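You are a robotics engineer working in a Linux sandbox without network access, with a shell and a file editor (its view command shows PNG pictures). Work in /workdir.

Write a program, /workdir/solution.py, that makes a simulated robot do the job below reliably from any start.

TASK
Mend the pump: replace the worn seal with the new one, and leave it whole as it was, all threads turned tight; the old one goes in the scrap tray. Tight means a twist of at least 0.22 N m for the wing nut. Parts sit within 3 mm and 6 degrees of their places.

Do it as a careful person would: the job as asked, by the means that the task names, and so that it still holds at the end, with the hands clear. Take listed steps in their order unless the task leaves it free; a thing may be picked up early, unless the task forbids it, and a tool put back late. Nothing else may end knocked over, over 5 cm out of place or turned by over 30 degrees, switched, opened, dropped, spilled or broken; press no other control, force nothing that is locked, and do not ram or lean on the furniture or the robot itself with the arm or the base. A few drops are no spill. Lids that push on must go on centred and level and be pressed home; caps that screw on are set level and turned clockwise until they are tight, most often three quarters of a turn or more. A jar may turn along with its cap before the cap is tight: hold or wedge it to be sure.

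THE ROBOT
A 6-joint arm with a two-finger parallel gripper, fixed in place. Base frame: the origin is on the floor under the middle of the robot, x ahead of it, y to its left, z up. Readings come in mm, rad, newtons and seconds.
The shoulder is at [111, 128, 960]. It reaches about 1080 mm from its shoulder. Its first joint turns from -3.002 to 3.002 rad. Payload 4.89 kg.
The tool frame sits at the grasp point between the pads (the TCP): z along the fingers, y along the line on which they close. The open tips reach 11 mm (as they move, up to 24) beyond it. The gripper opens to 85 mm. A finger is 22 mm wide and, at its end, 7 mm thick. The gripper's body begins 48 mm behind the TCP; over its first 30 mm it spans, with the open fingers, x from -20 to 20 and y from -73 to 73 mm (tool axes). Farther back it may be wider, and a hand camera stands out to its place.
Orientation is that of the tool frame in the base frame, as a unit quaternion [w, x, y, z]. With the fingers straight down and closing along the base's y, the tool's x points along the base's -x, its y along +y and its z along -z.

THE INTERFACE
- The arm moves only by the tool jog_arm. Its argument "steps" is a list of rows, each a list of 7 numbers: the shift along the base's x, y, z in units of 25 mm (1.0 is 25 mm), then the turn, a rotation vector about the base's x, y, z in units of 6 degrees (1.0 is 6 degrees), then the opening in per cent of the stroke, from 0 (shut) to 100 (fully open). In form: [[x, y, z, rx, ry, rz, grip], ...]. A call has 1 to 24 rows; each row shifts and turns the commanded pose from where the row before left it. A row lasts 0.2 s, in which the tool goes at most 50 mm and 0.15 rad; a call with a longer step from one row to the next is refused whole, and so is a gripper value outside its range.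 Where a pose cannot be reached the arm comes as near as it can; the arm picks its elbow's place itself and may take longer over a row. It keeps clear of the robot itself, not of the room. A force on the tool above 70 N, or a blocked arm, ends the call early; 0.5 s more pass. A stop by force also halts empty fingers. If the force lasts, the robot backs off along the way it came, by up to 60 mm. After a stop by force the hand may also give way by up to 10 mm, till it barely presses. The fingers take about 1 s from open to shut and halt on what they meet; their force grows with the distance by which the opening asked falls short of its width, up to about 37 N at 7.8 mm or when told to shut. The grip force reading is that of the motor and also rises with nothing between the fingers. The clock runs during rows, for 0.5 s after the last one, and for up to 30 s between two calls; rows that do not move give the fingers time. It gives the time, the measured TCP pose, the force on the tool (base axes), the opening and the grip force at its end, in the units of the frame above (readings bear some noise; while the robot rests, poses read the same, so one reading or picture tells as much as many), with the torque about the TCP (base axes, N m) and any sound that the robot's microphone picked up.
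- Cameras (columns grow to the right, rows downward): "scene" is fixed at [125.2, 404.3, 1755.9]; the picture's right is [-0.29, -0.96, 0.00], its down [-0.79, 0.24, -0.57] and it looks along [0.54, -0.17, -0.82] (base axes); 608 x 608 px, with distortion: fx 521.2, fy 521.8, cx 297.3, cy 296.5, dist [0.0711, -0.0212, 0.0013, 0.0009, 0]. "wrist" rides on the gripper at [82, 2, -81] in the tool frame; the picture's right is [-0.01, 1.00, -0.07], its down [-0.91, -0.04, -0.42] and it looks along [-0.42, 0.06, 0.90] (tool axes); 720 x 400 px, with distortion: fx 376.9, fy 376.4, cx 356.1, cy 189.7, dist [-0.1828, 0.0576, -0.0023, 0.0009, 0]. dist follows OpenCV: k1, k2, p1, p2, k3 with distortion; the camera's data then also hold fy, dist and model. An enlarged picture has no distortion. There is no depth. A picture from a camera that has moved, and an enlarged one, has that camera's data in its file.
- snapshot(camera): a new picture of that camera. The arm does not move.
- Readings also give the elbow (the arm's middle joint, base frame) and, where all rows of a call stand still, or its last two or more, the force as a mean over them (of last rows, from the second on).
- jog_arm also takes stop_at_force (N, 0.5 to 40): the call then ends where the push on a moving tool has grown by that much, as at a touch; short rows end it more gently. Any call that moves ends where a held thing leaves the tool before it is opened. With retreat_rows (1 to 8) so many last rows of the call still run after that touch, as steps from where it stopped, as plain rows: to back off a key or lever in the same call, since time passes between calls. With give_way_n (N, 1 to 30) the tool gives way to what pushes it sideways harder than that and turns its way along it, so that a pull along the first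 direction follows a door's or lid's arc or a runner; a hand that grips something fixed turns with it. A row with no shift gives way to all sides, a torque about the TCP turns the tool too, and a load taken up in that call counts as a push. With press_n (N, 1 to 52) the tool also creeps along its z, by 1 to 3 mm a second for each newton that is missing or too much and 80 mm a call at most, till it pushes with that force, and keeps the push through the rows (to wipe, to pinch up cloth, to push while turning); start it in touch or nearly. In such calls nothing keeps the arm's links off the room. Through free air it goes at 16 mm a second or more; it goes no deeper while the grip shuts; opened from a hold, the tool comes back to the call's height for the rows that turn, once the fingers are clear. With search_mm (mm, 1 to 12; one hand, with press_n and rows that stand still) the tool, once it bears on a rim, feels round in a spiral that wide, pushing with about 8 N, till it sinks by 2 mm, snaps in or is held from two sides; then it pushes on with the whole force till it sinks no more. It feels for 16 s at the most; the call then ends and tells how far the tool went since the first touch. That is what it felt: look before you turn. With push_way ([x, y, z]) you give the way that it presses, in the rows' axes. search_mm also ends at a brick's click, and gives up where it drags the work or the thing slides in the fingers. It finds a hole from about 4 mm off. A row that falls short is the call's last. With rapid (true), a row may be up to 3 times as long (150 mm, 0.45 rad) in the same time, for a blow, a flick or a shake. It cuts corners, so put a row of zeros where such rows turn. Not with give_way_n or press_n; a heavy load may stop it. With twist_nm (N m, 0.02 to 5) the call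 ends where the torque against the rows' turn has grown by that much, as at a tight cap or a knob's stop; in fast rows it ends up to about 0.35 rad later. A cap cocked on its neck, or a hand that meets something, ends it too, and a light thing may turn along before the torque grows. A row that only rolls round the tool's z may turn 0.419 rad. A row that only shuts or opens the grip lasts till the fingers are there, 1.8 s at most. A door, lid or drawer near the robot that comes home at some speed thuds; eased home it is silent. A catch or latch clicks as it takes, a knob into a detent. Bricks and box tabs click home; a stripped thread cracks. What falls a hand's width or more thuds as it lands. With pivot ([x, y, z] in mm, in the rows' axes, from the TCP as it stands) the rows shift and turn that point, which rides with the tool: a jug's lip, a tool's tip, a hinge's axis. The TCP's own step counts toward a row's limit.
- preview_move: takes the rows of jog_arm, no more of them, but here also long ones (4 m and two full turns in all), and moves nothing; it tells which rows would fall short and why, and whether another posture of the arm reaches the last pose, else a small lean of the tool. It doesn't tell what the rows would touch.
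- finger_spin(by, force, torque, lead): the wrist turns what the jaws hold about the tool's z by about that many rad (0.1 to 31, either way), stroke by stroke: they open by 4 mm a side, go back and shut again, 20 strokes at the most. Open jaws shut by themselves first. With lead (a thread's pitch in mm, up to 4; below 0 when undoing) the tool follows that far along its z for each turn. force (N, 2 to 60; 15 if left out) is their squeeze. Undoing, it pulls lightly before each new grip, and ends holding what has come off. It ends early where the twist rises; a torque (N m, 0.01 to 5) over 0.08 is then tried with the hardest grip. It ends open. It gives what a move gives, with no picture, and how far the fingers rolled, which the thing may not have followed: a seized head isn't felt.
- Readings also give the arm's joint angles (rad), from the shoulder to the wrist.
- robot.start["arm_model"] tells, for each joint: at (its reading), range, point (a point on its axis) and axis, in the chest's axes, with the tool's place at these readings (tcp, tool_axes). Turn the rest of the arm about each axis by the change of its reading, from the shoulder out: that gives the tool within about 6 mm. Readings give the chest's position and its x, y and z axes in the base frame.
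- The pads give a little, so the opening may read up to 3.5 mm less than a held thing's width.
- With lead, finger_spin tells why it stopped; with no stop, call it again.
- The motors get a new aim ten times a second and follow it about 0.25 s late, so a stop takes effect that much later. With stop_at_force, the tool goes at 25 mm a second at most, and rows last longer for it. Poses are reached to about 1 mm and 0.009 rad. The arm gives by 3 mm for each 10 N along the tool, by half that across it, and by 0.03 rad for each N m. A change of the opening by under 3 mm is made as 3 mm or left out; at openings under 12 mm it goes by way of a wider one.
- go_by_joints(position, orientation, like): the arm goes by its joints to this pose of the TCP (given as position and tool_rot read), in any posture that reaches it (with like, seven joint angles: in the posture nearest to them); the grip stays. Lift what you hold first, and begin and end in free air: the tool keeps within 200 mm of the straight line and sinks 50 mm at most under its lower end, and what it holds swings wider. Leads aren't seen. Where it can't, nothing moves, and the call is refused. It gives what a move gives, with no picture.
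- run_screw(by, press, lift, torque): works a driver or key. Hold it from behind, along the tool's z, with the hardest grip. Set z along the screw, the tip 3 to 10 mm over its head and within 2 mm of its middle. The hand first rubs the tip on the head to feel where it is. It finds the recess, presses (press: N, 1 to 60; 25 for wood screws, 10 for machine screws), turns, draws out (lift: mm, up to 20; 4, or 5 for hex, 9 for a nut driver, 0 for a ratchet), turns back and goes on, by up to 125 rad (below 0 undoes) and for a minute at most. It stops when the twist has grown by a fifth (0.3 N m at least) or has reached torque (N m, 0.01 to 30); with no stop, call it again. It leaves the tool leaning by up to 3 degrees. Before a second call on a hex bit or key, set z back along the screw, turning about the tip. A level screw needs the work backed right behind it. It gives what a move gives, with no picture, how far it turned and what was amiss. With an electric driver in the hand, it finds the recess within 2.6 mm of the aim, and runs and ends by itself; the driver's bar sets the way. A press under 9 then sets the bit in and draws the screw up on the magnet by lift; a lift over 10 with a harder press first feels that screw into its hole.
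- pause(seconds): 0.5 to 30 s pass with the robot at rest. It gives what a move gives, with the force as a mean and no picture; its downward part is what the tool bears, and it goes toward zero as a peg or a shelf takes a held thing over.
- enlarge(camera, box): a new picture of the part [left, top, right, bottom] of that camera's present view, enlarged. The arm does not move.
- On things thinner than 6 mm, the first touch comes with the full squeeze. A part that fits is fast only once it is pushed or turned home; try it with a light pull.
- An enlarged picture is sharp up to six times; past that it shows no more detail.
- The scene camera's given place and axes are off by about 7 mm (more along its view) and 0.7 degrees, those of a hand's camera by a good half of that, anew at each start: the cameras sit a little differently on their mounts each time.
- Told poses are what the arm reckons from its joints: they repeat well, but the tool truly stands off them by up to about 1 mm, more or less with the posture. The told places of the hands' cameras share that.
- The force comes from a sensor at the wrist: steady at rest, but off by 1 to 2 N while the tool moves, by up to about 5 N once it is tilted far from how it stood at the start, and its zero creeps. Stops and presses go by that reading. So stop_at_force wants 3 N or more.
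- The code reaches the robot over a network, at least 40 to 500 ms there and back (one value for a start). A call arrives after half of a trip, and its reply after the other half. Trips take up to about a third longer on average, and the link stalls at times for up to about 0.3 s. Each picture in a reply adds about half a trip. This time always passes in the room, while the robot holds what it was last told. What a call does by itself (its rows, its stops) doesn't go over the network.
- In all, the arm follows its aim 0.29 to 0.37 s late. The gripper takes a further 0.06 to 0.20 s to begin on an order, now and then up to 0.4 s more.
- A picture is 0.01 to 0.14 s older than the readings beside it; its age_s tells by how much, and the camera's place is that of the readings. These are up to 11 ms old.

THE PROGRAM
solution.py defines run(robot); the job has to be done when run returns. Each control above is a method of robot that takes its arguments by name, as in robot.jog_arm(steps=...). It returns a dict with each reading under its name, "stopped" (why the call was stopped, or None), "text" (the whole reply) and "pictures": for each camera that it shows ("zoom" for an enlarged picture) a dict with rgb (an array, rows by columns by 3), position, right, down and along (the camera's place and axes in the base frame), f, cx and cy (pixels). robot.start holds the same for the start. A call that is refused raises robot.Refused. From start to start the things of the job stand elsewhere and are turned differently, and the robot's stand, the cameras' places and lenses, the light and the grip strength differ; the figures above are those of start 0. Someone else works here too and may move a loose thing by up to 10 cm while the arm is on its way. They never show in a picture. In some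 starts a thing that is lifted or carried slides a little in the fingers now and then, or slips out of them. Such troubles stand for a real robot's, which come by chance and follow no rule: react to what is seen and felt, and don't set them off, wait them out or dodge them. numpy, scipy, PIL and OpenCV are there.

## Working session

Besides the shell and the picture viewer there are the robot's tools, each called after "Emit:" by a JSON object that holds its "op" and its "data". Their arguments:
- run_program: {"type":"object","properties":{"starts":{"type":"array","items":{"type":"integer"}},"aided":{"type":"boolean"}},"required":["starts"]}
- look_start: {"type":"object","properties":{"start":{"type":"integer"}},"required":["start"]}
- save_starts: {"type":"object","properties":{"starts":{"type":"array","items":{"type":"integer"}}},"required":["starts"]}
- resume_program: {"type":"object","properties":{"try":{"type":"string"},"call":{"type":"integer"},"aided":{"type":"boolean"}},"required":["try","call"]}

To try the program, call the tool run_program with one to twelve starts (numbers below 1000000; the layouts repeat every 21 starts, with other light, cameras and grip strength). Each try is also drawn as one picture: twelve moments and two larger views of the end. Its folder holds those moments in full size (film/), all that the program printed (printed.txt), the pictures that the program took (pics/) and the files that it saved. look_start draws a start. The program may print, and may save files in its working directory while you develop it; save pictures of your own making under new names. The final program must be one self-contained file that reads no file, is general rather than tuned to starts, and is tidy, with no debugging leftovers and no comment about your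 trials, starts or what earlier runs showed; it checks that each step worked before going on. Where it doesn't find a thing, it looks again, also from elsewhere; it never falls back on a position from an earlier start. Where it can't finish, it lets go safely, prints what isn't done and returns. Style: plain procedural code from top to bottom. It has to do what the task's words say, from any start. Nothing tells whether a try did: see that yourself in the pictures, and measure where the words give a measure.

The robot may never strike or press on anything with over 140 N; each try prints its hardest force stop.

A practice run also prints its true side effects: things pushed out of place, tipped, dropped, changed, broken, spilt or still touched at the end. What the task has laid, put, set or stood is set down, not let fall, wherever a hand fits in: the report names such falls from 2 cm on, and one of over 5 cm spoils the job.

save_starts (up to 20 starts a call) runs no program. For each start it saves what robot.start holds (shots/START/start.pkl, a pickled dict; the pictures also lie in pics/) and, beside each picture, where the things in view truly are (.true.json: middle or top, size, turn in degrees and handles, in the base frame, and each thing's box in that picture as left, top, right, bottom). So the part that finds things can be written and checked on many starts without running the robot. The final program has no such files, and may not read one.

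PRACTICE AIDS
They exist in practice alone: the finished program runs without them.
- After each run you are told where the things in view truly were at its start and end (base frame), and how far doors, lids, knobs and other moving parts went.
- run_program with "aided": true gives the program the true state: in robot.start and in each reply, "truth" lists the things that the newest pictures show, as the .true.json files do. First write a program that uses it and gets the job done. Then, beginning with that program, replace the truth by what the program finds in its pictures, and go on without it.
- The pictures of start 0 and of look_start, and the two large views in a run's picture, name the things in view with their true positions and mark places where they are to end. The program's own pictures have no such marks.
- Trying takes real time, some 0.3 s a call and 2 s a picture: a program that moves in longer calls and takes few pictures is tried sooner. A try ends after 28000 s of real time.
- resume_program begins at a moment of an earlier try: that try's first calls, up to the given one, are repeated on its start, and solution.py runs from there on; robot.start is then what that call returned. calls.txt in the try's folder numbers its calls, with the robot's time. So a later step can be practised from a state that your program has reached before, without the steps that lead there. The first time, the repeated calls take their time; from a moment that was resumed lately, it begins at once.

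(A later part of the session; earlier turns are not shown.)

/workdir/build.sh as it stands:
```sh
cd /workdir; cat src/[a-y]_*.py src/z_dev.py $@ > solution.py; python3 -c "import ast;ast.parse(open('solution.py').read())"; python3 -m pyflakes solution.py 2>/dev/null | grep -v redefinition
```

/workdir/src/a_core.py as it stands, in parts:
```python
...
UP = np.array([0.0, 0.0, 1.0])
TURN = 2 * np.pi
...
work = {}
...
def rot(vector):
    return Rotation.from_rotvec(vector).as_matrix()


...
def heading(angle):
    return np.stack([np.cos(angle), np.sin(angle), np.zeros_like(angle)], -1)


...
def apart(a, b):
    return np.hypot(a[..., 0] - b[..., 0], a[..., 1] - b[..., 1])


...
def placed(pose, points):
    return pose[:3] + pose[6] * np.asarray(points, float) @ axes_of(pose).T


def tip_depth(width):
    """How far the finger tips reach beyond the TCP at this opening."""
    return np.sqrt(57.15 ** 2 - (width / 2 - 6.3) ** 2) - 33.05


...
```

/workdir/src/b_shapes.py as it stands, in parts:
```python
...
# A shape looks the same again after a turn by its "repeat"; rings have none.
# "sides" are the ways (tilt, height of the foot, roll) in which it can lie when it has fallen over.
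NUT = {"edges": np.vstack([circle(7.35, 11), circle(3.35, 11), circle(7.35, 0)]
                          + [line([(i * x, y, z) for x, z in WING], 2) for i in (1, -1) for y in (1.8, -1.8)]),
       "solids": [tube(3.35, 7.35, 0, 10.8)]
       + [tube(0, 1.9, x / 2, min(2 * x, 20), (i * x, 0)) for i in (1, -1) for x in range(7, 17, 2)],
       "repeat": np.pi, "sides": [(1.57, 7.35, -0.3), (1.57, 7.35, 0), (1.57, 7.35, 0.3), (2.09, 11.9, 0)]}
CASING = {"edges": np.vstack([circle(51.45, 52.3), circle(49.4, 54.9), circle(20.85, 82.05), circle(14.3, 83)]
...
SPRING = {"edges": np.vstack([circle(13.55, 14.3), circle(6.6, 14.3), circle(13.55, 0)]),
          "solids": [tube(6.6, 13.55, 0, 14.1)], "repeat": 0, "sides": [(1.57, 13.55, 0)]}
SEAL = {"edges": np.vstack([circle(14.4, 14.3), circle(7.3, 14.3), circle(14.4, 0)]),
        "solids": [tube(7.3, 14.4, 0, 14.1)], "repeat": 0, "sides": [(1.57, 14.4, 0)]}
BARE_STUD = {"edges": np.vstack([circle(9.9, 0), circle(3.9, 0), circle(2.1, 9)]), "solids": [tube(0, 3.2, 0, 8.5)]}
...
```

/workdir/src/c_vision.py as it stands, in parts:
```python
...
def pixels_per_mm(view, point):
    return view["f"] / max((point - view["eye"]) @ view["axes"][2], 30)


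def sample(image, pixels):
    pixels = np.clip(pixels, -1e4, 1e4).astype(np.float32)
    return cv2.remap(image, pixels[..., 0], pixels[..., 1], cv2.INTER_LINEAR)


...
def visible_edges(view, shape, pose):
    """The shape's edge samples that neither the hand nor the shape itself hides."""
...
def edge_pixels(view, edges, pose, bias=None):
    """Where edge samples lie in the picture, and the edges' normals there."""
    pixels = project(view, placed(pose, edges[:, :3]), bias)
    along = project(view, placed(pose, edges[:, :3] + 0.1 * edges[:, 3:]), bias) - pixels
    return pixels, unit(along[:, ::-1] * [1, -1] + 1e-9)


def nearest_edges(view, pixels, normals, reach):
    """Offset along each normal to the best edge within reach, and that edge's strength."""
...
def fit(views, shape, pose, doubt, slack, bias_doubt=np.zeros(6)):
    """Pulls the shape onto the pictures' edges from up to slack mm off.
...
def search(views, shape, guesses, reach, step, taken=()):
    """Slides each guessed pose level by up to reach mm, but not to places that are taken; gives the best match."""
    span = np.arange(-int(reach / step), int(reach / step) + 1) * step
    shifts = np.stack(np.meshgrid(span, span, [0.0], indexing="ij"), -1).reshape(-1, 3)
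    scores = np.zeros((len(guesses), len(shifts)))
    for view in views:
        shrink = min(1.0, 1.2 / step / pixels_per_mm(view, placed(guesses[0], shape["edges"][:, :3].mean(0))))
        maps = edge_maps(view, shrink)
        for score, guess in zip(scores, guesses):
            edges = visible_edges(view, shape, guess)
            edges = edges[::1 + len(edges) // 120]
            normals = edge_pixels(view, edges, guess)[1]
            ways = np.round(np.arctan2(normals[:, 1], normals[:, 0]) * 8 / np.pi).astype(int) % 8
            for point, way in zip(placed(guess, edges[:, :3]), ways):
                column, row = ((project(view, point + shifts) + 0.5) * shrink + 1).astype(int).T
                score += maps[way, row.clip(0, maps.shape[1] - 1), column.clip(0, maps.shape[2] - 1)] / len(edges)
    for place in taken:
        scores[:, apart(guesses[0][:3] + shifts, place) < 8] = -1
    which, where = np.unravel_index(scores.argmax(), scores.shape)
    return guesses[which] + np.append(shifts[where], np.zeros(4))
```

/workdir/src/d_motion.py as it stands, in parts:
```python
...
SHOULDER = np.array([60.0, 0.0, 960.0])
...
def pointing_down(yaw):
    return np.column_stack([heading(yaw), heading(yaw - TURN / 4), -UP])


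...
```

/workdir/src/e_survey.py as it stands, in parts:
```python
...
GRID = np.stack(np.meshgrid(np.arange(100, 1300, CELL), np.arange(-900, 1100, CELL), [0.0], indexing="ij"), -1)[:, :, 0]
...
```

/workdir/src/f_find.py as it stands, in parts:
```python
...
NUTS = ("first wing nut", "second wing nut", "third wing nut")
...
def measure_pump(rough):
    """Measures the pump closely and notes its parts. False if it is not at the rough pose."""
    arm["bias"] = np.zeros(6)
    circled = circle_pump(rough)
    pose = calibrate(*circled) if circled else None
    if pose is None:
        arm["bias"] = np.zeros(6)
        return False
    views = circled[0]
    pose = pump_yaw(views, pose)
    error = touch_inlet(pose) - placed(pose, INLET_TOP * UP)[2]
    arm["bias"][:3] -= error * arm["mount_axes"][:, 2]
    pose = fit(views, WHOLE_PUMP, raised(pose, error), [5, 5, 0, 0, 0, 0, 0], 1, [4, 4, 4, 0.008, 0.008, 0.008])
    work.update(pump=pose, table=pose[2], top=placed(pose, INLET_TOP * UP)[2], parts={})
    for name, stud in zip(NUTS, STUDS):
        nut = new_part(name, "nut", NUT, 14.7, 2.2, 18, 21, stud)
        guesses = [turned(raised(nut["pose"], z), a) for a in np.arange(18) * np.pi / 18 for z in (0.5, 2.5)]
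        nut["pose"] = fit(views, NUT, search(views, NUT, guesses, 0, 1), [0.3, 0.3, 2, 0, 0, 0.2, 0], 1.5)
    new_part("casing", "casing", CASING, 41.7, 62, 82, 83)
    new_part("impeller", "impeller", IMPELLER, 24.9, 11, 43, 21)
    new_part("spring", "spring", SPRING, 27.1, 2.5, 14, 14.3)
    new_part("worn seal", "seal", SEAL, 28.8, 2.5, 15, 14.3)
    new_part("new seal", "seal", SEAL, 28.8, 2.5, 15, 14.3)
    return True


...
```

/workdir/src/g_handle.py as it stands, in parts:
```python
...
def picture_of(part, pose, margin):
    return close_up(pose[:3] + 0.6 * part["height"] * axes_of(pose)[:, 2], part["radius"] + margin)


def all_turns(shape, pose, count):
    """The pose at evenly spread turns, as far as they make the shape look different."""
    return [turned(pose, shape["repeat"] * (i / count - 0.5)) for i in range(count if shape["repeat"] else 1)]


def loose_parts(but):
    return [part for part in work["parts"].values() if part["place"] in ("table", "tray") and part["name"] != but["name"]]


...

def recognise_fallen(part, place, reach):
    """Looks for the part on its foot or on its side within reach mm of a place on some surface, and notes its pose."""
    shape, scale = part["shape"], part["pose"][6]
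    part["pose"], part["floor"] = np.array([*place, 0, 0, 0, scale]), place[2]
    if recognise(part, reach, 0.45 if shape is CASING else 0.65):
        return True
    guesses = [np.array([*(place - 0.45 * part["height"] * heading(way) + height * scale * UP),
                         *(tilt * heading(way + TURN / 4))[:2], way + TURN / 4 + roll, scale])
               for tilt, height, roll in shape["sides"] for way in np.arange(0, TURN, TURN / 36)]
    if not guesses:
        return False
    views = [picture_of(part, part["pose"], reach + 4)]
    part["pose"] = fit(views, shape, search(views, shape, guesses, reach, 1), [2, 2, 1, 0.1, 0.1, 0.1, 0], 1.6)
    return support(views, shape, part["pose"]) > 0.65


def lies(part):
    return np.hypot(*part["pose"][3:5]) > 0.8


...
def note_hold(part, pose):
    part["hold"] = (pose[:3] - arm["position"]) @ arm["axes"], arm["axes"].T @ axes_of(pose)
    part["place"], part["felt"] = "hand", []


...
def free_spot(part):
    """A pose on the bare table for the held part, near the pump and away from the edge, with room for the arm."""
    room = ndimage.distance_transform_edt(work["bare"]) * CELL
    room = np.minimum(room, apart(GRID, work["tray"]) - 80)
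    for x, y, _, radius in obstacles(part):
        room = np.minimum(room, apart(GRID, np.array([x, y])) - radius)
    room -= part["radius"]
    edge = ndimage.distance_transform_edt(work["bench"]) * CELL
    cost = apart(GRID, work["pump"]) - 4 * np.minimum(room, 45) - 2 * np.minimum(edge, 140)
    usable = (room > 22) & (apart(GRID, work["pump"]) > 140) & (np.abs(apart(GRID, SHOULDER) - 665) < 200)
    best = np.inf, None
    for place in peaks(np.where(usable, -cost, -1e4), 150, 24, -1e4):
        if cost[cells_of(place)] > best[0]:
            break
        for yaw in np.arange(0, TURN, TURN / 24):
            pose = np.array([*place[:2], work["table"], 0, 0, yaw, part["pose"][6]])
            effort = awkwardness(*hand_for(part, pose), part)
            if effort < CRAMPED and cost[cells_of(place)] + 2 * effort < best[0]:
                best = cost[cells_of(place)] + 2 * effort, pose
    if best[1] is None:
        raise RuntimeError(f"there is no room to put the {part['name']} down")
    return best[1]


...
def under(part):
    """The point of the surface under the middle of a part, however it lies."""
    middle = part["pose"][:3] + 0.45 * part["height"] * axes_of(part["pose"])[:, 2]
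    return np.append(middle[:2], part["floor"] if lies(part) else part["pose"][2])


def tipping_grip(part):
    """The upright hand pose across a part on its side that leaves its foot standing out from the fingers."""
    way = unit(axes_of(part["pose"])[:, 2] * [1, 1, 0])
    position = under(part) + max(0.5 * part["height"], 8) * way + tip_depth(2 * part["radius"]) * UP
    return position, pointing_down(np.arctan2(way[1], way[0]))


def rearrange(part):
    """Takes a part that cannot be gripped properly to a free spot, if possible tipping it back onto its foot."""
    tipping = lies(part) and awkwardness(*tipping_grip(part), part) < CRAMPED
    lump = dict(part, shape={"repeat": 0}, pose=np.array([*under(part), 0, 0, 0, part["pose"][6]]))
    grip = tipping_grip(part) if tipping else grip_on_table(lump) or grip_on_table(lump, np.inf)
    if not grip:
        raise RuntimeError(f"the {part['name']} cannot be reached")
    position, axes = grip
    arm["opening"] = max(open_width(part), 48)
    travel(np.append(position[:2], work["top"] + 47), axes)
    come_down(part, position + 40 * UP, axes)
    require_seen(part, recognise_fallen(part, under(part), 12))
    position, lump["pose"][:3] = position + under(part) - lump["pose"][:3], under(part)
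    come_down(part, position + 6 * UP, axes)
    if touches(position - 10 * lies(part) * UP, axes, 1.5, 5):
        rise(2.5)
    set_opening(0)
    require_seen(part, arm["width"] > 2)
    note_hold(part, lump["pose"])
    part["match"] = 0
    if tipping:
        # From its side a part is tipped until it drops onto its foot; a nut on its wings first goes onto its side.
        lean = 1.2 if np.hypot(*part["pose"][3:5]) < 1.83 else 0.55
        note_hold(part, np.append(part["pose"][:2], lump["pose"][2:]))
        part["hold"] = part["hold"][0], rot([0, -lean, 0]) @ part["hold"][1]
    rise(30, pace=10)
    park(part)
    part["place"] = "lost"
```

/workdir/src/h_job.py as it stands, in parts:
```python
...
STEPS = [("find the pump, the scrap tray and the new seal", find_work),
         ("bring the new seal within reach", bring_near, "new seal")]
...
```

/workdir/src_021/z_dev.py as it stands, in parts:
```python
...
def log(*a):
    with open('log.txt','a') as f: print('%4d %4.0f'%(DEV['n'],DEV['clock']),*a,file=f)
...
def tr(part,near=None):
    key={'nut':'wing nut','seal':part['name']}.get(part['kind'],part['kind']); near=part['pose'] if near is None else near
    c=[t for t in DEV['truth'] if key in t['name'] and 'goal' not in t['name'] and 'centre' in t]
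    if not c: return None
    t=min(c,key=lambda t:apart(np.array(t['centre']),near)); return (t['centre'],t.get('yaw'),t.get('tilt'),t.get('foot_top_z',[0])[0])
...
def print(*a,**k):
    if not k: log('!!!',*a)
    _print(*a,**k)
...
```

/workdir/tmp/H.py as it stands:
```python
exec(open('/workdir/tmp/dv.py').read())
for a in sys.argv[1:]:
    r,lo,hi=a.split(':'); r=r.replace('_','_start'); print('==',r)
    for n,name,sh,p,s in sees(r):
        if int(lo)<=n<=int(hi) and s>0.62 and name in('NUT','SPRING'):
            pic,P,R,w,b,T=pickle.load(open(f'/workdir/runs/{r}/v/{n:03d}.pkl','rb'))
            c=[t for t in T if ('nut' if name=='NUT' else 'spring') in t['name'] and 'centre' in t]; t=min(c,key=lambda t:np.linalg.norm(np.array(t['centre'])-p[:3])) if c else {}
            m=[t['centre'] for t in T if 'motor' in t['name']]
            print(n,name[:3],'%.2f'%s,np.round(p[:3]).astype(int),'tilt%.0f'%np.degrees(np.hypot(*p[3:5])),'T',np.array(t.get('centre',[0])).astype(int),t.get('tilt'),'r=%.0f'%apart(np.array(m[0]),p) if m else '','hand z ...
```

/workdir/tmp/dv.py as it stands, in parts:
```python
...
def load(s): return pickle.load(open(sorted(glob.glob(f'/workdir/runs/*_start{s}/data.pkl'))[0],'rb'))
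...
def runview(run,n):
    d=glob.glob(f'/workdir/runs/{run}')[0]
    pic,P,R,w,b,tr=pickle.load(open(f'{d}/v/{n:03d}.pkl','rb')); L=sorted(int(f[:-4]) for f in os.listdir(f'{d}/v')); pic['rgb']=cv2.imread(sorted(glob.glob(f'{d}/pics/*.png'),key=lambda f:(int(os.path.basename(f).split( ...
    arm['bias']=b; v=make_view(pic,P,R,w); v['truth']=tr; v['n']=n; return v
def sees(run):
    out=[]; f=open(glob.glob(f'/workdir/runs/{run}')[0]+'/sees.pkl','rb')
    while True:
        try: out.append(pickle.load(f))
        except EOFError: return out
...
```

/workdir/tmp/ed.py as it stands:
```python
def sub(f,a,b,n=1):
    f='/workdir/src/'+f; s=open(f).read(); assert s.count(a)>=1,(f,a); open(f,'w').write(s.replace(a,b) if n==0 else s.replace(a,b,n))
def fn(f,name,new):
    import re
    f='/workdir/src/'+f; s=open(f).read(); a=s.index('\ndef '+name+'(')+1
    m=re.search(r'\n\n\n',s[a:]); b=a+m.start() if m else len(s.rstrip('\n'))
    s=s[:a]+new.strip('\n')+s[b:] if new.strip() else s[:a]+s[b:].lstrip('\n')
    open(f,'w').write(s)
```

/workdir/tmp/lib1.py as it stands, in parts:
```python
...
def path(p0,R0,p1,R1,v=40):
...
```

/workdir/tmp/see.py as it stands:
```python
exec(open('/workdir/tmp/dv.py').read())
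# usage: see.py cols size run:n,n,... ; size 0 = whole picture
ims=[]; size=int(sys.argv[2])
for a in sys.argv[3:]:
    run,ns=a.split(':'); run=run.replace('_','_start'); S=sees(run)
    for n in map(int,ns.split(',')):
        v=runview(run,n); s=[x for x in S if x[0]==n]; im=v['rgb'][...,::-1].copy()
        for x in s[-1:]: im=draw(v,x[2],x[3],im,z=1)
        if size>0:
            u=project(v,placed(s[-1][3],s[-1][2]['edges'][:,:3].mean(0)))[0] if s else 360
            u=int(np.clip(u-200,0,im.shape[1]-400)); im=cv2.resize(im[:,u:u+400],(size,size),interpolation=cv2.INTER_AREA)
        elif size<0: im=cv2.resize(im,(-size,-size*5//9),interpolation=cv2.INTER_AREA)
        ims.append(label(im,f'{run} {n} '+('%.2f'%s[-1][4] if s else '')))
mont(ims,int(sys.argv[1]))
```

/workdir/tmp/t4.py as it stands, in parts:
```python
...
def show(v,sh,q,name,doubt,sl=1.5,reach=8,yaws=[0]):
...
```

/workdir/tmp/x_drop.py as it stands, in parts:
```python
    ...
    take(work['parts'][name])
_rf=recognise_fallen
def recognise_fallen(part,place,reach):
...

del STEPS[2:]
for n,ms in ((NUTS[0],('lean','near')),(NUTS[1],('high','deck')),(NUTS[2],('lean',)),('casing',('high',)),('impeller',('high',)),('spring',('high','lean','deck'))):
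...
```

```bash
cd /workdir && python3 tmp/H.py 023_12:690:760 023_20:490:560 023_19:470:633; python3 tmp/see.py 5 300 023_13:321,309 023_18:226,247,281 023_16:301,281 023_15:149 023_12:121,100
```

```text
== 023_start12
696 SPR 0.95 [709 359 858] tilt0 T [710 359 865] 0 r=4 hand z1001 ln0 w70
699 SPR 0.81 [709 359 859] tilt0 T [710 359 865] 0 r=4 hand z885 ln0 w38
702 SPR 0.84 [709 359 859] tilt0 T [710 359 865] 0 r=4 hand z885 ln0 w24
712 SPR 0.94 [484 457 736] tilt0 T [529 472 942] 0 r=250 hand z987 ln0 w85
715 SPR 0.99 [483 456 736] tilt0 T [529 472 942] 0 r=250 hand z812 ln0 w45
718 SPR 0.90 [483 456 736] tilt0 T [529 472 942] 0 r=250 hand z762 ln0 w38
721 SPR 0.87 [483 456 736] tilt0 T [484 457 742] 180 r=250 hand z762 ln0 w23
733 SPR 0.88 [706 213 747] tilt90 T [704 207 748] 90 r=145 hand z986 ln0 w85
738 SPR 0.91 [702 200 748] tilt91 T [704 207 748] 90 r=159 hand z799 ln0 w48
== 023_start20
503 SPR 0.95 [728 472 874] tilt0 T [728 472 882] 0 r=4 hand z1024 ln0 w70
506 SPR 0.87 [727 472 875] tilt0 T [728 472 882] 0 r=4 hand z901 ln0 w40
510 SPR 0.86 [727 472 875] tilt0 T [728 472 882] 0 r=4 hand z901 ln0 w26
520 SPR 0.99 [604 360 740] tilt0 T [605 360 747] 0 r=169 hand z1008 ln0 w85
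523 SPR 1.00 [604 360 740] tilt0 T [605 360 747] 0 r=169 hand z816 ln0 w45
526 SPR 0.93 [604 360 740] tilt0 T [605 360 747] 0 r=169 hand z766 ln0 w40
531 SPR 0.91 [605 360 740] tilt0 T [605 360 747] 0 r=168 hand z766 ln0 w26
543 SPR 0.84 [572 343 752] tilt89 T [573 349 753] 90 r=204 hand z1008 ln0 w85
548 SPR 0.96 [573 356 752] tilt90 T [573 349 753] 90 r=196 hand z804 ln0 w48
== 023_start19
512 SPR 0.95 [695 400 865] tilt0 T [695 400 872] 0 r=4 hand z1010 ln0 w70
515 SPR 0.93 [695 400 866] tilt0 T [695 400 872] 0 r=4 hand z892 ln0 w39
518 SPR 0.89 [695 399 866] tilt0 T [695 400 872] 0 r=4 hand z892 ln0 w25
528 SPR 1.00 [747 261 739] tilt0 T [747 261 746] 0 r=150 hand z995 ln0 w85
531 SPR 1.00 [747 261 739] tilt0 T [747 261 746] 0 r=150 hand z815 ln0 w45
534 SPR 0.97 [747 261 739] tilt0 T [747 261 746] 0 r=151 hand z766 ln0 w39
537 SPR 0.95 [747 261 739] tilt0 T [747 261 746] 0 r=151 hand z766 ln0 w24
551 SPR 0.77 [859 231 751] tilt92 T [728 252 752] 90 r=237 hand z996 ln0 w85
564 SPR 0.77 [883 229 752] tilt91 T [728 252 752] 90 r=255 hand z995 lnnan w85
575 SPR 0.79 [861 231 751] tilt94 T [728 252 752] 90 r=239 hand z996 ln0 w85
588 SPR 0.77 [862 231 751] tilt91 T [728 252 752] 90 r=239 hand z995 ln0 w85
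601 SPR 0.77 [862 231 752] tilt91 T [728 252 752] 90 r=239 hand z995 ln0 w85
614 SPR 0.77 [863 231 751] tilt91 T [728 252 752] 90 r=240 hand z996 ln0 w85
627 SPR 0.78 [863 231 751] tilt91 T [728 252 752] 90 r=240 hand z995 ln0 w85/workdir/tmp/H.py:9: RuntimeWarning: invalid value encountered in arccos
  print(n,name[:3],'%.2f'%s,np.round(p[:3]).astype(int),'tilt%.0f'%np.degrees(np.hypot(*p[3:5])),'T',np.array(t.get('centre',[0])).astype(int),t.get('tilt'),'r=%.0f'%apart(np.array(m[0]),p) if m else '','hand z%.0f ln%.0f w%.0f'%(P[2],np.degrees(np.arccos(-R[2,2])),w))
```

View /workdir/tmp/m.png

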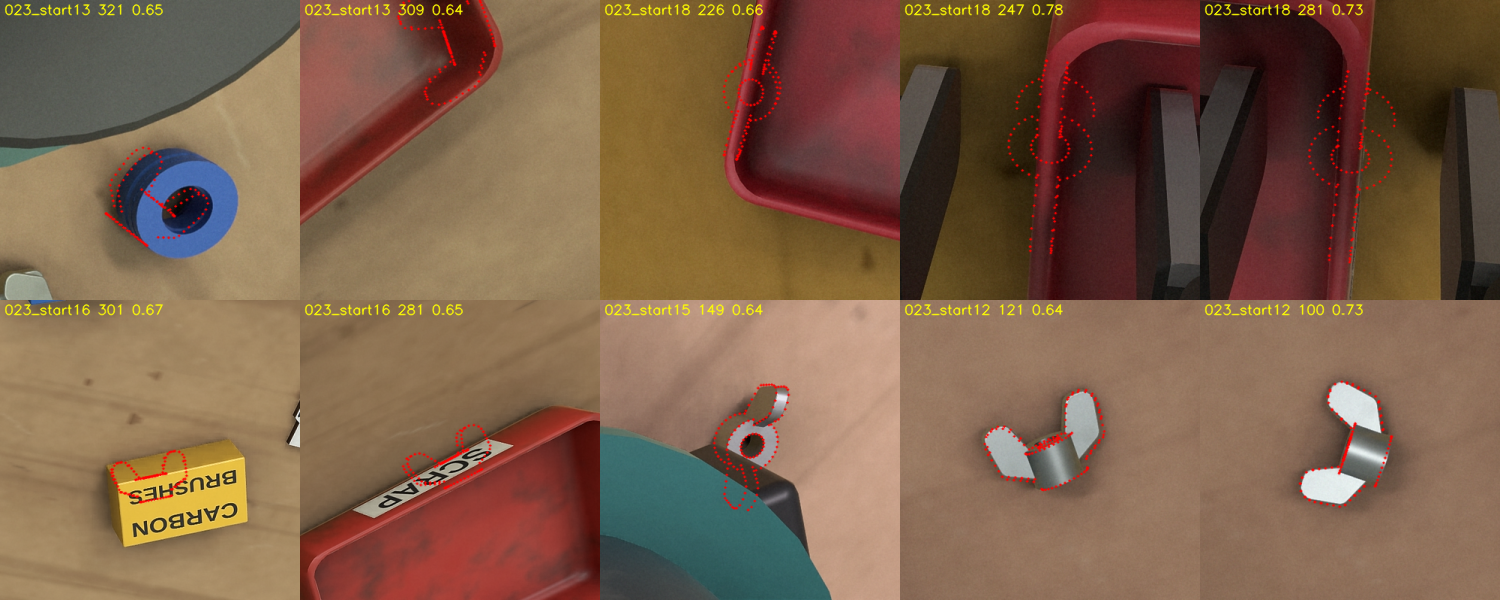

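```bash
cd /workdir && python3 - <<'E'
exec(open('/workdir/tmp/dv.py').read())
for r,lo in (('023_start20',548),('023_start12',738)):
  for n,name,sh,p,s in sees(r):
    if lo<=n<lo+25:
        pic,P,R,w,b,T=pickle.load(open(f'/workdir/runs/{r}/v/{n:03d}.pkl','rb')); print(n,p[:3],'%.2f'%s,P,w,[(t['centre'],t['tilt']) for t in T if 'spring' in t['name'] and 'tilt' in t])
E
sed -n 548,566p runs/023_start20/calls.txt | tr '\n' ';'
```

```text
548 [573.13 355.66 751.77] 0.96 [573.  357.  804.1] 48.5 [([573.0, 349.0, 753.0], 90)]
557 [603.76 359.1  778.96] 0.16 [603.3 337.6 789. ] 25.3 [([604.0, 345.0, 778.0], 159)]
563 [654.84 250.3  779.2 ] 0.23 [649.4 230.  789.2] 25.3 [([652.0, 237.0, 779.0], 162)]
569 [429.02 687.45 779.23] 0.19 [439.1 668.8 789.4] 25.3 [([436.0, 676.0, 779.0], 163)]
738 [701.88 199.86 747.98] 0.91 [701.9 200.  798.7] 48.5 [([704.0, 207.0, 748.0], 90)]
747 [709.13 217.65 776.28] 0.20 [703.4 195.4 786.8] 22.8 [([706.0, 204.0, 773.0], 159)]
753 [567.51 382.5  775.97] 0.22 [567.8 362.7 786.5] 22.8 [([568.0, 371.0, 773.0], 159)]
759 [791.65 138.27 776.36] 0.25 [787.1 119.2 786.9] 22.8 [([789.0, 128.0, 774.0], 162)]
548 977.0 s enlarge;549 979.5 s jog_arm;550 981.8 s jog_arm;551 982.8 s jog_arm;552 984.4 s jog_arm;553 985.8 s jog_arm;554 988.5 s jog_arm;555 991.2 s jog_arm;556 993.1 s jog_arm;557 993.2 s enlarge;558 995.6 s jog_arm;559 999.0 s jog_arm;560 1001.7 s jog_arm;561 1003.1 s jog_arm;562 1004.9 s jog_arm;563 1005.1 s enlarge;564 1007.5 s jog_arm;565 1010.9 s jog_arm;566 1013.4 s jog_arm;
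```

```bash
cd /workdir && cat > tmp/t2.py <<'E'
exec(open('/workdir/tmp/dv.py').read())
out=[]
for d in sorted(glob.glob('/workdir/runs/02[23]_*')):
    r=os.path.basename(d); cnt=0
    for n,name,sh,p,s in sees(r):
        if name not in('NUT','SPRING','SEAL','IMPELLER','CASING') or s<0.45: continue
        pic,P,R,w,b,T=pickle.load(open(f'{d}/v/{n:03d}.pkl','rb'))
        if w<44: continue
        c=[t for t in T if name.lower() in t['name'] and 'centre' in t and 'tilt' in t and 'card' not in t['name']]
        mid=placed(p,[0,0,{'CASING':41,'SPRING':7,'SEAL':7}.get(name,10.4)]); t=min(c,key=lambda t:np.linalg.norm(np.array(t['centre'])-mid)) if c else None
        dist=np.linalg.norm(np.array(t['centre'])-mid) if t else 99; tl=np.degrees(np.hypot(*p[3:5]))
        good=dist<(16 if name=='CASING' else 4) and (abs(tl-t['tilt'])<15 or name!='NUT' and abs(180-tl-t['tilt'])<15)
        if good and s>0.85 and name=='NUT':
            cnt+=1
            if cnt%4: continue
        v=runview(r,n); e=visible_edges(v,sh,p)
        reach=max(0.5*pixels_per_mm(v,placed(p,e[:,:3].mean(0))),1); px,nm=edge_pixels(v,e,p); off,st=nearest_edges(v,px,nm,2*reach)
        spots=(px+nm*off[:,None])[:,None]; al=np.sqrt(((sample(v['slopes'][0],spots)[:,0]*nm[:,1,None]-sample(v['slopes'][1],spots)[:,0]*nm[:,0,None])**2).mean(1))
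        out.append(dict(r=r,n=n,name=name,good=good,near=dist<15,s=s,hit=(np.abs(off)<reach)&(st>0.015),st=st,al=al,nm=nm,N=len(sh['edges']),tl=tl,px=px/reach))
pickle.dump(out,open('/workdir/tmp/ver.pkl','wb')); print(len(out),sum(o['good'] for o in out))
E
python3 tmp/t2.py
```

```text
782 225
```

```bash
cd /workdir && cat > tmp/t3.py <<'E'
import pickle,numpy as np
np.set_printoptions(precision=2,suppress=True,linewidth=200)
O=pickle.load(open('/workdir/tmp/ver.pkl','rb'))
def m(o,ratio,mode):
    hit=o['hit']&(o['al']<ratio*o['st']); nm=o['nm']
    if mode=='mean': return hit.sum()/max(len(hit),0.3*o['N'])
    w=np.ones(len(hit))
    if 'd' in mode: w=1/(np.linalg.norm(o['px'][:,None]-o['px'],axis=2)<3).sum(1)
    if mode=='d': return (w*hit).sum()/w.sum()*min(1,len(hit)/(0.3*o['N']))
    W=[w*(nm@[np.cos(a),np.sin(a)])**4 for a in np.arange(4)*np.pi/4]
    return min((x*hit).sum()/x.sum() for x in W)*min(1,len(hit)/(0.3*o['N']))
for name in ('NUT','SPRING','SEAL','IMPELLER','CASING'):
  for ratio,mode in ((9,'mean'),(0.5,'mean'),(0.35,'mean'),(0.5,'d'),(0.5,'min'),(0.35,'min'),(0.5,'mind')):
    if name not in('NUT','SPRING') and (ratio,mode) not in((9,'mean'),(0.5,'min')): continue
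    g=np.sort([m(o,ratio,mode) for o in O if o['name']==name and o['good']]); b=np.sort([m(o,ratio,mode) for o in O if o['name']==name and not o['near']]); nr=np.sort([m(o,ratio,mode) for o in O if o['name']==name and o['near'] and not o['good']])
    print(name,ratio,mode,len(g),g[:6],len(b),b[-6:],nr[-3:])
E
python3 tmp/t3.py; python3 tmp/see.py 4 330 023_20:548,557 023_12:715 023_16:277
```

```text
NUT 9 mean 173 [0.48 0.49 0.5  0.51 0.52 0.55] 390 [0.69 0.7  0.7  0.71 0.72 0.74] [0.62 0.63 0.71]
NUT 0.5 mean 173 [0.36 0.36 0.39 0.45 0.46 0.46] 390 [0.57 0.57 0.57 0.58 0.6  0.65] [0.53 0.53 0.57]
NUT 0.35 mean 173 [0.27 0.29 0.37 0.37 0.38 0.39] 390 [0.52 0.53 0.54 0.55 0.55 0.62] [0.47 0.48 0.52]
NUT 0.5 d 173 [0.33 0.36 0.38 0.41 0.49 0.52] 390 [0.54 0.55 0.56 0.56 0.59 0.64] [0.55 0.55 0.61]
NUT 0.5 min 173 [0.19 0.27 0.31 0.35 0.36 0.36] 390 [0.4  0.4  0.41 0.42 0.42 0.45] [0.49 0.49 0.5 ]
NUT 0.35 min 173 [0.16 0.19 0.22 0.27 0.29 0.31] 390 [0.36 0.36 0.37 0.37 0.37 0.4 ] [0.42 0.45 0.47]
NUT 0.5 mind 173 [0.13 0.28 0.31 0.31 0.32 0.36] 390 [0.44 0.44 0.44 0.46 0.46 0.46] [0.48 0.5  0.52]
SPRING 9 mean 12 [0.57 0.84 0.88 0.91 0.93 0.94] 13 [0.77 0.77 0.78 0.79 0.94 0.99] [0.47 0.58 0.62]
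SPRING 0.5 mean 12 [0.53 0.76 0.8  0.88 0.92 0.92] 13 [0.76 0.76 0.77 0.77 0.94 0.98] [0.28 0.45 0.45]
SPRING 0.35 mean 12 [0.53 0.74 0.74 0.82 0.9  0.92] 13 [0.76 0.76 0.76 0.76 0.94 0.98] [0.25 0.39 0.4 ]
SPRING 0.5 d 12 [0.67 0.75 0.86 0.93 0.93 0.94] 13 [0.43 0.43 0.45 0.47 0.96 0.98] [0.29 0.51 0.53]
SPRING 0.5 min 12 [0.19 0.45 0.6  0.8  0.82 0.83] 13 [0.18 0.18 0.23 0.33 0.89 0.97] [0.19 0.33 0.37]
SPRING 0.35 min 12 [0.19 0.38 0.47 0.75 0.82 0.82] 13 [0.15 0.15 0.22 0.33 0.89 0.97] [0.14 0.29 0.31]
SPRING 0.5 mind 12 [0.28 0.45 0.64 0.86 0.88 0.89] 13 [0.16 0.16 0.25 0.34 0.93 0.97] [0.23 0.42 0.43]
SEAL 9 mean 16 [0.97 0.99 0.99 0.99 1.   1.  ] 79 [0.92 0.92 0.92 0.92 0.93 0.93] []
SEAL 0.5 min 16 [0.93 0.93 0.97 0.98 0.98 1.  ] 79 [0.79 0.79 0.79 0.79 0.83 0.83] []
IMPELLER 9 mean 9 [0.83 0.89 0.93 0.94 0.94 0.95] 0 [] []
IMPELLER 0.5 min 9 [0.75 0.8  0.84 0.84 0.85 0.85] 0 [] []
CASING 9 mean 15 [0.49 0.5  0.73 0.75 0.75 0.77] 0 [] []
CASING 0.5 min 15 [0.42 0.42 0.64 0.64 0.67 0.68] 0 [] []
```

View /workdir/tmp/m.png

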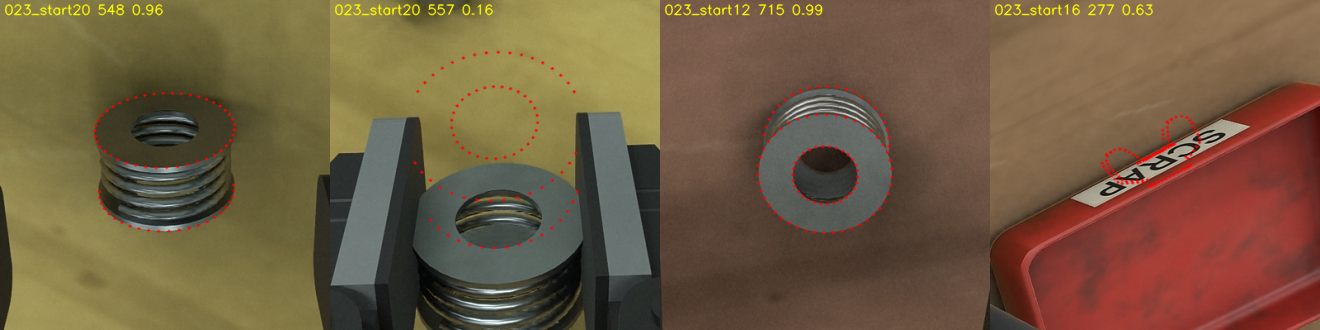

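```bash
cd /workdir && cat > tmp/e1.py <<'E'
exec(open('/workdir/tmp/ed.py').read())
fn('c_vision.py','support','''
def edge_hits(view, shape, pose, tolerance):
    """For the shape's visible edge samples: whether the picture has an edge that near, its pixel, and the normal."""
    edges = visible_edges(view, shape, pose)
    if not len(edges):
        return np.zeros(1, bool), np.zeros((1, 2)), np.ones((1, 2))
    reach = max(tolerance * pixels_per_mm(view, placed(pose, edges[:, :3].mean(0))), 1)
    pixels, normals = edge_pixels(view, edges, pose)
    offset, strength = nearest_edges(view, pixels, normals, 2 * reach)
    return (np.abs(offset) < reach) & (strength > 0.015), pixels + offset[:, None] * normals, normals


def support(views, shape, pose, tolerance=0.5):
    """The share of the shape's visible edges that the pictures really show."""
    hits = np.concatenate([edge_hits(view, shape, pose, tolerance)[0] for view in views])
    return hits.sum() / max(len(hits), 0.3 * len(shape["edges"]))


def certainty(view, shape, pose):
    """A stricter support, which print and rims do not pass: edges must run the right way, in every direction."""
    hits, pixels, normals = edge_hits(view, shape, pose, 0.5)
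    slope = np.stack([sample(image, pixels[None])[0] for image in view["slopes"]], -1)
    hits &= ((slope @ normals[..., None]) ** 2).sum((1, 2)) > 0.8 * (slope ** 2).sum((1, 2))
    weights = (heading(np.arange(4) * np.pi / 4)[:, :2] @ normals.T) ** 4 + 1e-9
    return (weights @ hits / weights.sum(1)).min() * min(1, len(hits) / (0.3 * len(shape["edges"])))
''')
sub('c_vision.py','apart(guesses[0][:3] + shifts, place) < 8','apart(np.mean(guesses, 0)[:3] + shifts, place) < 9')
fn('g_handle.py','loose_parts','''
def others(part, places=("pump", "table", "tray")):
    return [other for other in work["parts"].values() if other["place"] in places and other["name"] != part["name"]]
''')
sub('g_handle.py','loose_parts(but)','others(but, ("table", "tray"))')
fn('g_handle.py','recognise','''
def standing_pose(part, view, pose, reach):
    """The best match for the part on its foot within reach mm of this pose."""
    shape, taken = part["shape"], [other["pose"] for other in others(part)]
    if reach > 5:
        pose = search([view], shape, all_turns(shape, pose, 12), reach, 0.8, taken)
        pose = search([view], shape, all_turns(shape, pose, 48), 0.5, 0.5)
    else:
        pose = search([view], shape, [pose], reach, 0.6)
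    return fit([view], shape, pose, [2, 2, 0, 0, 0, 0.2, 0], 1.3)


def lying_pose(part, view, place, reach, side):
    """The best match for the part on that side within reach mm of this place."""
    (tilt, height, rolls), scale = side, part["pose"][6]
    guesses = [np.array([*(place - 0.45 * part["height"] * np.sin(tilt) * heading(way) + height * scale * UP),
                         *(tilt * heading(way + TURN / 4))[:2], way + TURN / 4 + roll, scale])
               for roll in rolls for way in np.arange(0, TURN, TURN / 36)]
    pose = search([view], part["shape"], guesses, reach, 1, [other["pose"] for other in others(part)])
    return fit([view], part["shape"], pose, [2, 2, 1, 0.2, 0.2, 0.2, 0], 2)


def recognise(part, reach):
    """Looks for the part standing within reach mm of where it is thought to be, and corrects its pose."""
    view = picture_of(part, part["pose"], reach + 4)
    pose = standing_pose(part, view, part["pose"], reach)
    if support([view], part["shape"], pose) < 0.4:
        return False
    part["pose"] = pose
    return True
''')
fn('g_handle.py','recognise_fallen','''
def recognise_fallen(part, place, reach):
    """Looks for the part, any way up, within reach mm of a place on some surface, and notes its pose."""
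    shape, upright = part["shape"], np.array([*place, 0, 0, 0, part["pose"][6]])
    view = picture_of(part, upright, reach + 4)
    poses = [standing_pose(part, view, upright, reach)] + [lying_pose(part, view, place, reach, side)
                                                          for side in shape["sides"]]
    pose = max(poses, key=lambda pose: certainty(view, shape, pose))
    if certainty(view, shape, pose) < (0.48 if shape["sides"] else 0.35):
        return False
    part["pose"], part["floor"] = pose, place[2]
    return True
''')
sub('b_shapes.py','[(1.57, 7.35, -0.3), (1.57, 7.35, 0), (1.57, 7.35, 0.3), (2.09, 11.9, 0)]','[(1.57, 7.35, (-0.3, 0, 0.3)), (2.09, 11.9, (0,)), (3.14, 20.7, (0,))]')
sub('b_shapes.py','(1.57, 13.55, 0)','(1.57, 13.55, (0,))'); sub('b_shapes.py','(1.57, 14.4, 0)','(1.57, 14.4, (0,))'); sub('b_shapes.py','foot, roll)','foot, rolls)')
fn('g_handle.py','tipping_grip','''
def tipping_grip(part):
    """The upright hand pose across a part on its side that leaves its foot standing out from the fingers."""
    tilt, way = np.hypot(*part["pose"][3:5]), np.arctan2(-part["pose"][3], part["pose"][4])
    tips = under(part) + max(0.5 * part["height"], 8) * np.sin(tilt) * heading(way)
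    return tips + tip_depth(2 * part["radius"]) * UP, pointing_down(way)
''')
sub('g_handle.py','''        lean = 1.2 if np.hypot(*part["pose"][3:5]) < 1.83 else 0.55
        note_hold(part, np.append(part["pose"][:2], lump["pose"][2:]))
        part["hold"] = part["hold"][0], rot([0, -lean, 0]) @ part["hold"][1]
''','''        lean = 1.2 if np.hypot(*part["pose"][3:5]) < 1.83 else 0.55
        part["hold"] = part["hold"][0] - [apart(part["pose"], under(part)), 0, 0], rot([0, -lean, 0]) @ part["hold"][1]
''')
sub('g_handle.py','''    usable = (room > 22) & (apart(GRID, work["pump"]) > 140) & (np.abs(apart(GRID, SHOULDER) - 665) < 200)
''','''    usable = (room > 22 + 10 * lies(part)) & (apart(GRID, work["pump"]) > 140 + 60 * lies(part))
    usable &= np.abs(apart(GRID, SHOULDER) - 665) < 200 - 30 * lies(part)
''')
open('/workdir/src/z_dev.py','a').write('''_cert=certainty
def certainty(view,shape,pose):
    s=_cert(view,shape,pose); name=[k for k,v in globals().items() if v is shape and k.isupper()]
    if inspect.stack(0)[1].function!='<lambda>':
        log('  CERT',name[0],view['n'],pose[:3],'tilt %.0f cert %.2f'%(np.degrees(np.hypot(*pose[3:5])),s))
        with open('sees.pkl','ab') as f: pickle.dump((view['n'],name[0],shape,pose.copy(),s),f)
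    return s
_rf=recognise_fallen
def recognise_fallen(part,place,reach):
    r=_rf(part,place,reach)
    if r: log('!!! found',part['name'],under(part),'%.0f'%np.degrees(np.hypot(*part['pose'][3:5])),tr(part))
    return r
''')
s=open('/workdir/tmp/x_drop.py').read(); a=s.index('_rf=');b=s.index('del STEPS'); open('/workdir/tmp/x_drop.py','w').write(s[:a]+s[b:])
E
python3 tmp/e1.py; cat > tmp/t2.py <<'E'
exec(open('/workdir/tmp/dv.py').read())
G=[];B=[]
for d in sorted(glob.glob('/workdir/runs/023_*')):
    r=os.path.basename(d); i,n,a,w=pickle.load(open(f'{d}/ck02.pkl','rb')); work.update(w); seen=set()
    for p in work['parts'].values(): p['shape']=globals()[p['kind'].upper()]; p['place']='lost'
    for n,name,sh,p,s in sees(r):
        if name!='NUT' or p[2]>800: continue
        pic,P,R,wd,b,T=pickle.load(open(f'{d}/v/{n:03d}.pkl','rb'))
        if wd<80: continue
        c=[t for t in T if 'wing nut'==t['name'] and t['centre'][2]<800 and apart(np.array(t['centre']),p)<25]
        key=(tuple(np.round(P/20)),tuple(np.round(p[:2]/40)))
        if key in seen or (not c and s<0.55): continue
        seen.add(key); v=runview(r,n); part=work['parts'][NUTS[0]]; place=np.array([*(c[0]['centre'][:2] if c else p[:2]),work['table']])+[4,-3,0]; t=time.time()
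        ps=[standing_pose(part,v,np.array([*place,0,0,0,p[6]]),17)]+[lying_pose(part,v,place,17,s_) for s_ in NUT['sides']]; cs=[certainty(v,NUT,q) for q in ps]
        if c: print(r[-2:],n,c[0]['tilt'],np.array(cs),'%.1f'%(time.time()-t),end=' | ' if len(G)%2==0 else '\n'); G.append(max(cs))
        else: B.append(max(cs))
print(np.sort(B)[-8:],len(B))
E
python3 tmp/t2.py
```

```text
12 76 90 [0.19 0.87 0.36 0.15] 1.8 | 12 99 90 [0.29 0.56 0.52 0.2 ] 1.8
12 100 90 [0.2  0.59 0.51 0.22] 1.8 | 12 140 90 [0.27 0.64 0.33 0.27] 1.7
12 225 90 [0.2  0.72 0.5  0.26] 1.8 | 12 268 0 [0.71 0.2  0.23 0.69] 1.9
12 287 0 [0.78 0.12 0.1  0.41] 1.9 | 12 353 120 [0.13 0.28 0.64 0.17] 1.7
12 354 120 [0.15 0.3  0.63 0.22] 1.8 | 12 363 120 [0.13 0.2  0.58 0.12] 1.7
12 386 90 [0.07 0.57 0.4  0.23] 1.8 | 12 409 0 [0.71 0.06 0.13 0.59] 1.7
12 528 120 [0.28 0.3  0.74 0.16] 1.7 | 12 550 120 [0.26 0.24 0.78 0.21] 1.7
12 573 90 [0.16 0.62 0.27 0.15] 1.7 | 12 596 0 [0.67 0.28 0.3  0.68] 1.8
13 106 120 [0.18 0.33 0.65 0.15] 1.7 | 13 130 90 [0.19 0.57 0.37 0.23] 1.7
13 131 90 [0.19 0.58 0.43 0.23] 1.7 | 13 153 90 [0.19 0.56 0.43 0.24] 1.8
13 154 90 [0.12 0.55 0.46 0.23] 1.8 | 13 197 0 [0.68 0.18 0.09 0.47] 1.8
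13 234 0 [0.69 0.15 0.15 0.23] 1.7 | 13 318 104 [0.24 0.36 0.26 0.2 ] 1.7
13 331 104 [0.14 0.6  0.43 0.18] 1.8 | 13 361 104 [0.16 0.44 0.5  0.23] 1.8
13 403 103 [0.21 0.06 0.45 0.28] 1.9 | 15 107 0 [0.72 0.26 0.12 0.48] 1.8
15 149 0 [0.35 0.31 0.1  0.19] 1.9 | 15 150 0 [0.34 0.31 0.13 0.15] 1.9
16 106 0 [0.66 0.06 0.09 0.29] 1.9 | 16 124 0 [0.67 0.21 0.16 0.49] 1.9
16 146 0 [0.74 0.04 0.05 0.38] 1.8 | 16 227 180 [0.43 0.14 0.1  0.51] 1.8
16 228 180 [0.42 0.15 0.12 0.52] 1.8 | 16 233 180 [0.27 0.34 0.13 0.64] 1.8
16 371 180 [0.3  0.19 0.17 0.68] 1.8 | 16 372 180 [0.31 0.2  0.09 0.68] 1.8
16 381 180 [0.31 0.23 0.19 0.71] 1.8 | 16 733 180 [0.31 0.19 0.08 0.73] 1.7
17 100 90 [0.21 0.67 0.28 0.17] 1.7 | 17 122 90 [0.17 0.67 0.28 0.34] 1.7
17 221 0 [0.64 0.13 0.14 0.65] 1.7 | 17 309 0 [0.78 0.11 0.16 0.38] 1.7
18 82 90 [0.2  0.55 0.35 0.18] 1.7 | 18 83 90 [0.2  0.61 0.4  0.22] 1.8
18 105 0 [0.73 0.22 0.22 0.22] 1.8 | 18 127 0 [0.7  0.25 0.23 0.58] 1.7
18 356 0 [0.81 0.25 0.26 0.65] 1.8 | 18 357 0 [0.81 0.22 0.26 0.62] 1.8
19 84 0 [0.77 0.17 0.13 0.37] 1.8 | 19 92 0 [0.67 0.33 0.27 0.69] 1.8
19 112 0 [0.65 0.19 0.2  0.59] 1.8 | 19 184 0 [0.79 0.11 0.15 0.41] 1.8
19 319 120 [0.22 0.35 0.77 0.17] 1.7 | 19 342 90 [0.19 0.79 0.34 0.1 ] 1.7
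19 406 0 [0.75 0.23 0.13 0.7 ] 1.6 | 20 81 90 [0.19 0.66 0.36 0.1 ] 1.6
20 105 0 [0.89 0.05 0.16 0.38] 1.7 | 20 123 0 [0.69 0.18 0.06 0.68] 1.8
20 193 0 [0.69 0.23 0.13 0.65] 1.8 | 20 240 0 [0.79 0.07 0.21 0.29] 1.9
20 310 90 [0.15 0.57 0.46 0.24] 1.8 | 20 333 120 [0.22 0.41 0.67 0.18] 1.8
20 334 120 [0.18 0.43 0.68 0.22] 1.8 | 20 356 120 [0.2  0.3  0.54 0.17] 1.8
20 357 120 [0.26 0.35 0.53 0.22] 1.8 | 20 377 90 [0.15 0.67 0.65 0.29] 1.8
[0.34 0.34 0.37 0.38 0.39 0.39 0.41 0.43] 41
```

```bash
cd /workdir && cat > tmp/e1.py <<'E'
exec(open('/workdir/tmp/ed.py').read())
fn('g_handle.py','recognise_fallen','''
def recognise_fallen(part, place, reach):
    """Looks for the part, any way up, within reach mm of a place on some surface, and notes its pose."""
    shape, upright = part["shape"], np.array([*place, 0, 0, 0, part["pose"][6]])
    view, least = picture_of(part, upright, reach + 4), 0.5 if shape["sides"] else 0.35
    pose = standing_pose(part, view, upright, reach)
    if certainty(view, shape, pose) < least:
        pose = max((lying_pose(part, view, place, reach, side) for side in shape["sides"]),
                   key=lambda pose: certainty(view, shape, pose), default=pose)
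    if certainty(view, shape, pose) < least:
        return False
    part["pose"], part["floor"] = pose, place[2]
    return True
''')
sub('g_handle.py','''    if tipping:
        # From''','''    if tipping and lies(part):
        # From''')
E
python3 tmp/e1.py; sh build.sh tmp/x_drop.py; python3 -c "import solution"; tail -22 solution.py
```

```text
def recognise_fallen(part,place,reach):
    r=_rf(part,place,reach)
    if r: log('!!! found',part['name'],under(part),'%.0f'%np.degrees(np.hypot(*part['pose'][3:5])),tr(part))
    return r

def drop(name,mode):
    part=work['parts'][name]
    if part['place']!='hand': take(part)
    spot=free_spot(part); way=unit((spot-work['pump'])[:3]*[1,1,0])
    if mode=='lean':
        h=part['hold']; part['hold']=h[0],rot([0,-1.15,0])@h[1]; carry(part,raised(free_spot(part),30))
    if mode=='high': carry(part,raised(spot,200))
    if mode=='near': spot[:3]=work['pump'][:3]+95*way; carry(part,raised(spot,225))
    if mode=='deck': spot[:3]=placed(work['pump'],[0,0,INLET_TOP])+40*way; carry(part,raised(spot,12))
    part['place']='lost'; part['pose'][:2]=arm['position'][:2]; set_opening(70); jog([row()]*8); rise(60)
    log('!!! dropped',name,mode,arm['position'])
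def regain(name):
    take(work['parts'][name])
del STEPS[2:]
for n,ms in ((NUTS[0],('lean','near')),(NUTS[1],('high','deck')),(NUTS[2],('lean',)),('casing',('high',)),('impeller',('high',)),('spring',('high','lean','deck'))):
    for m in ms: STEPS+=[(f'drop {n} {m}',drop,n,m),(f'regain {n} {m}',regain,n)]
    STEPS+=[('clear'+n,clear_hand)]
```

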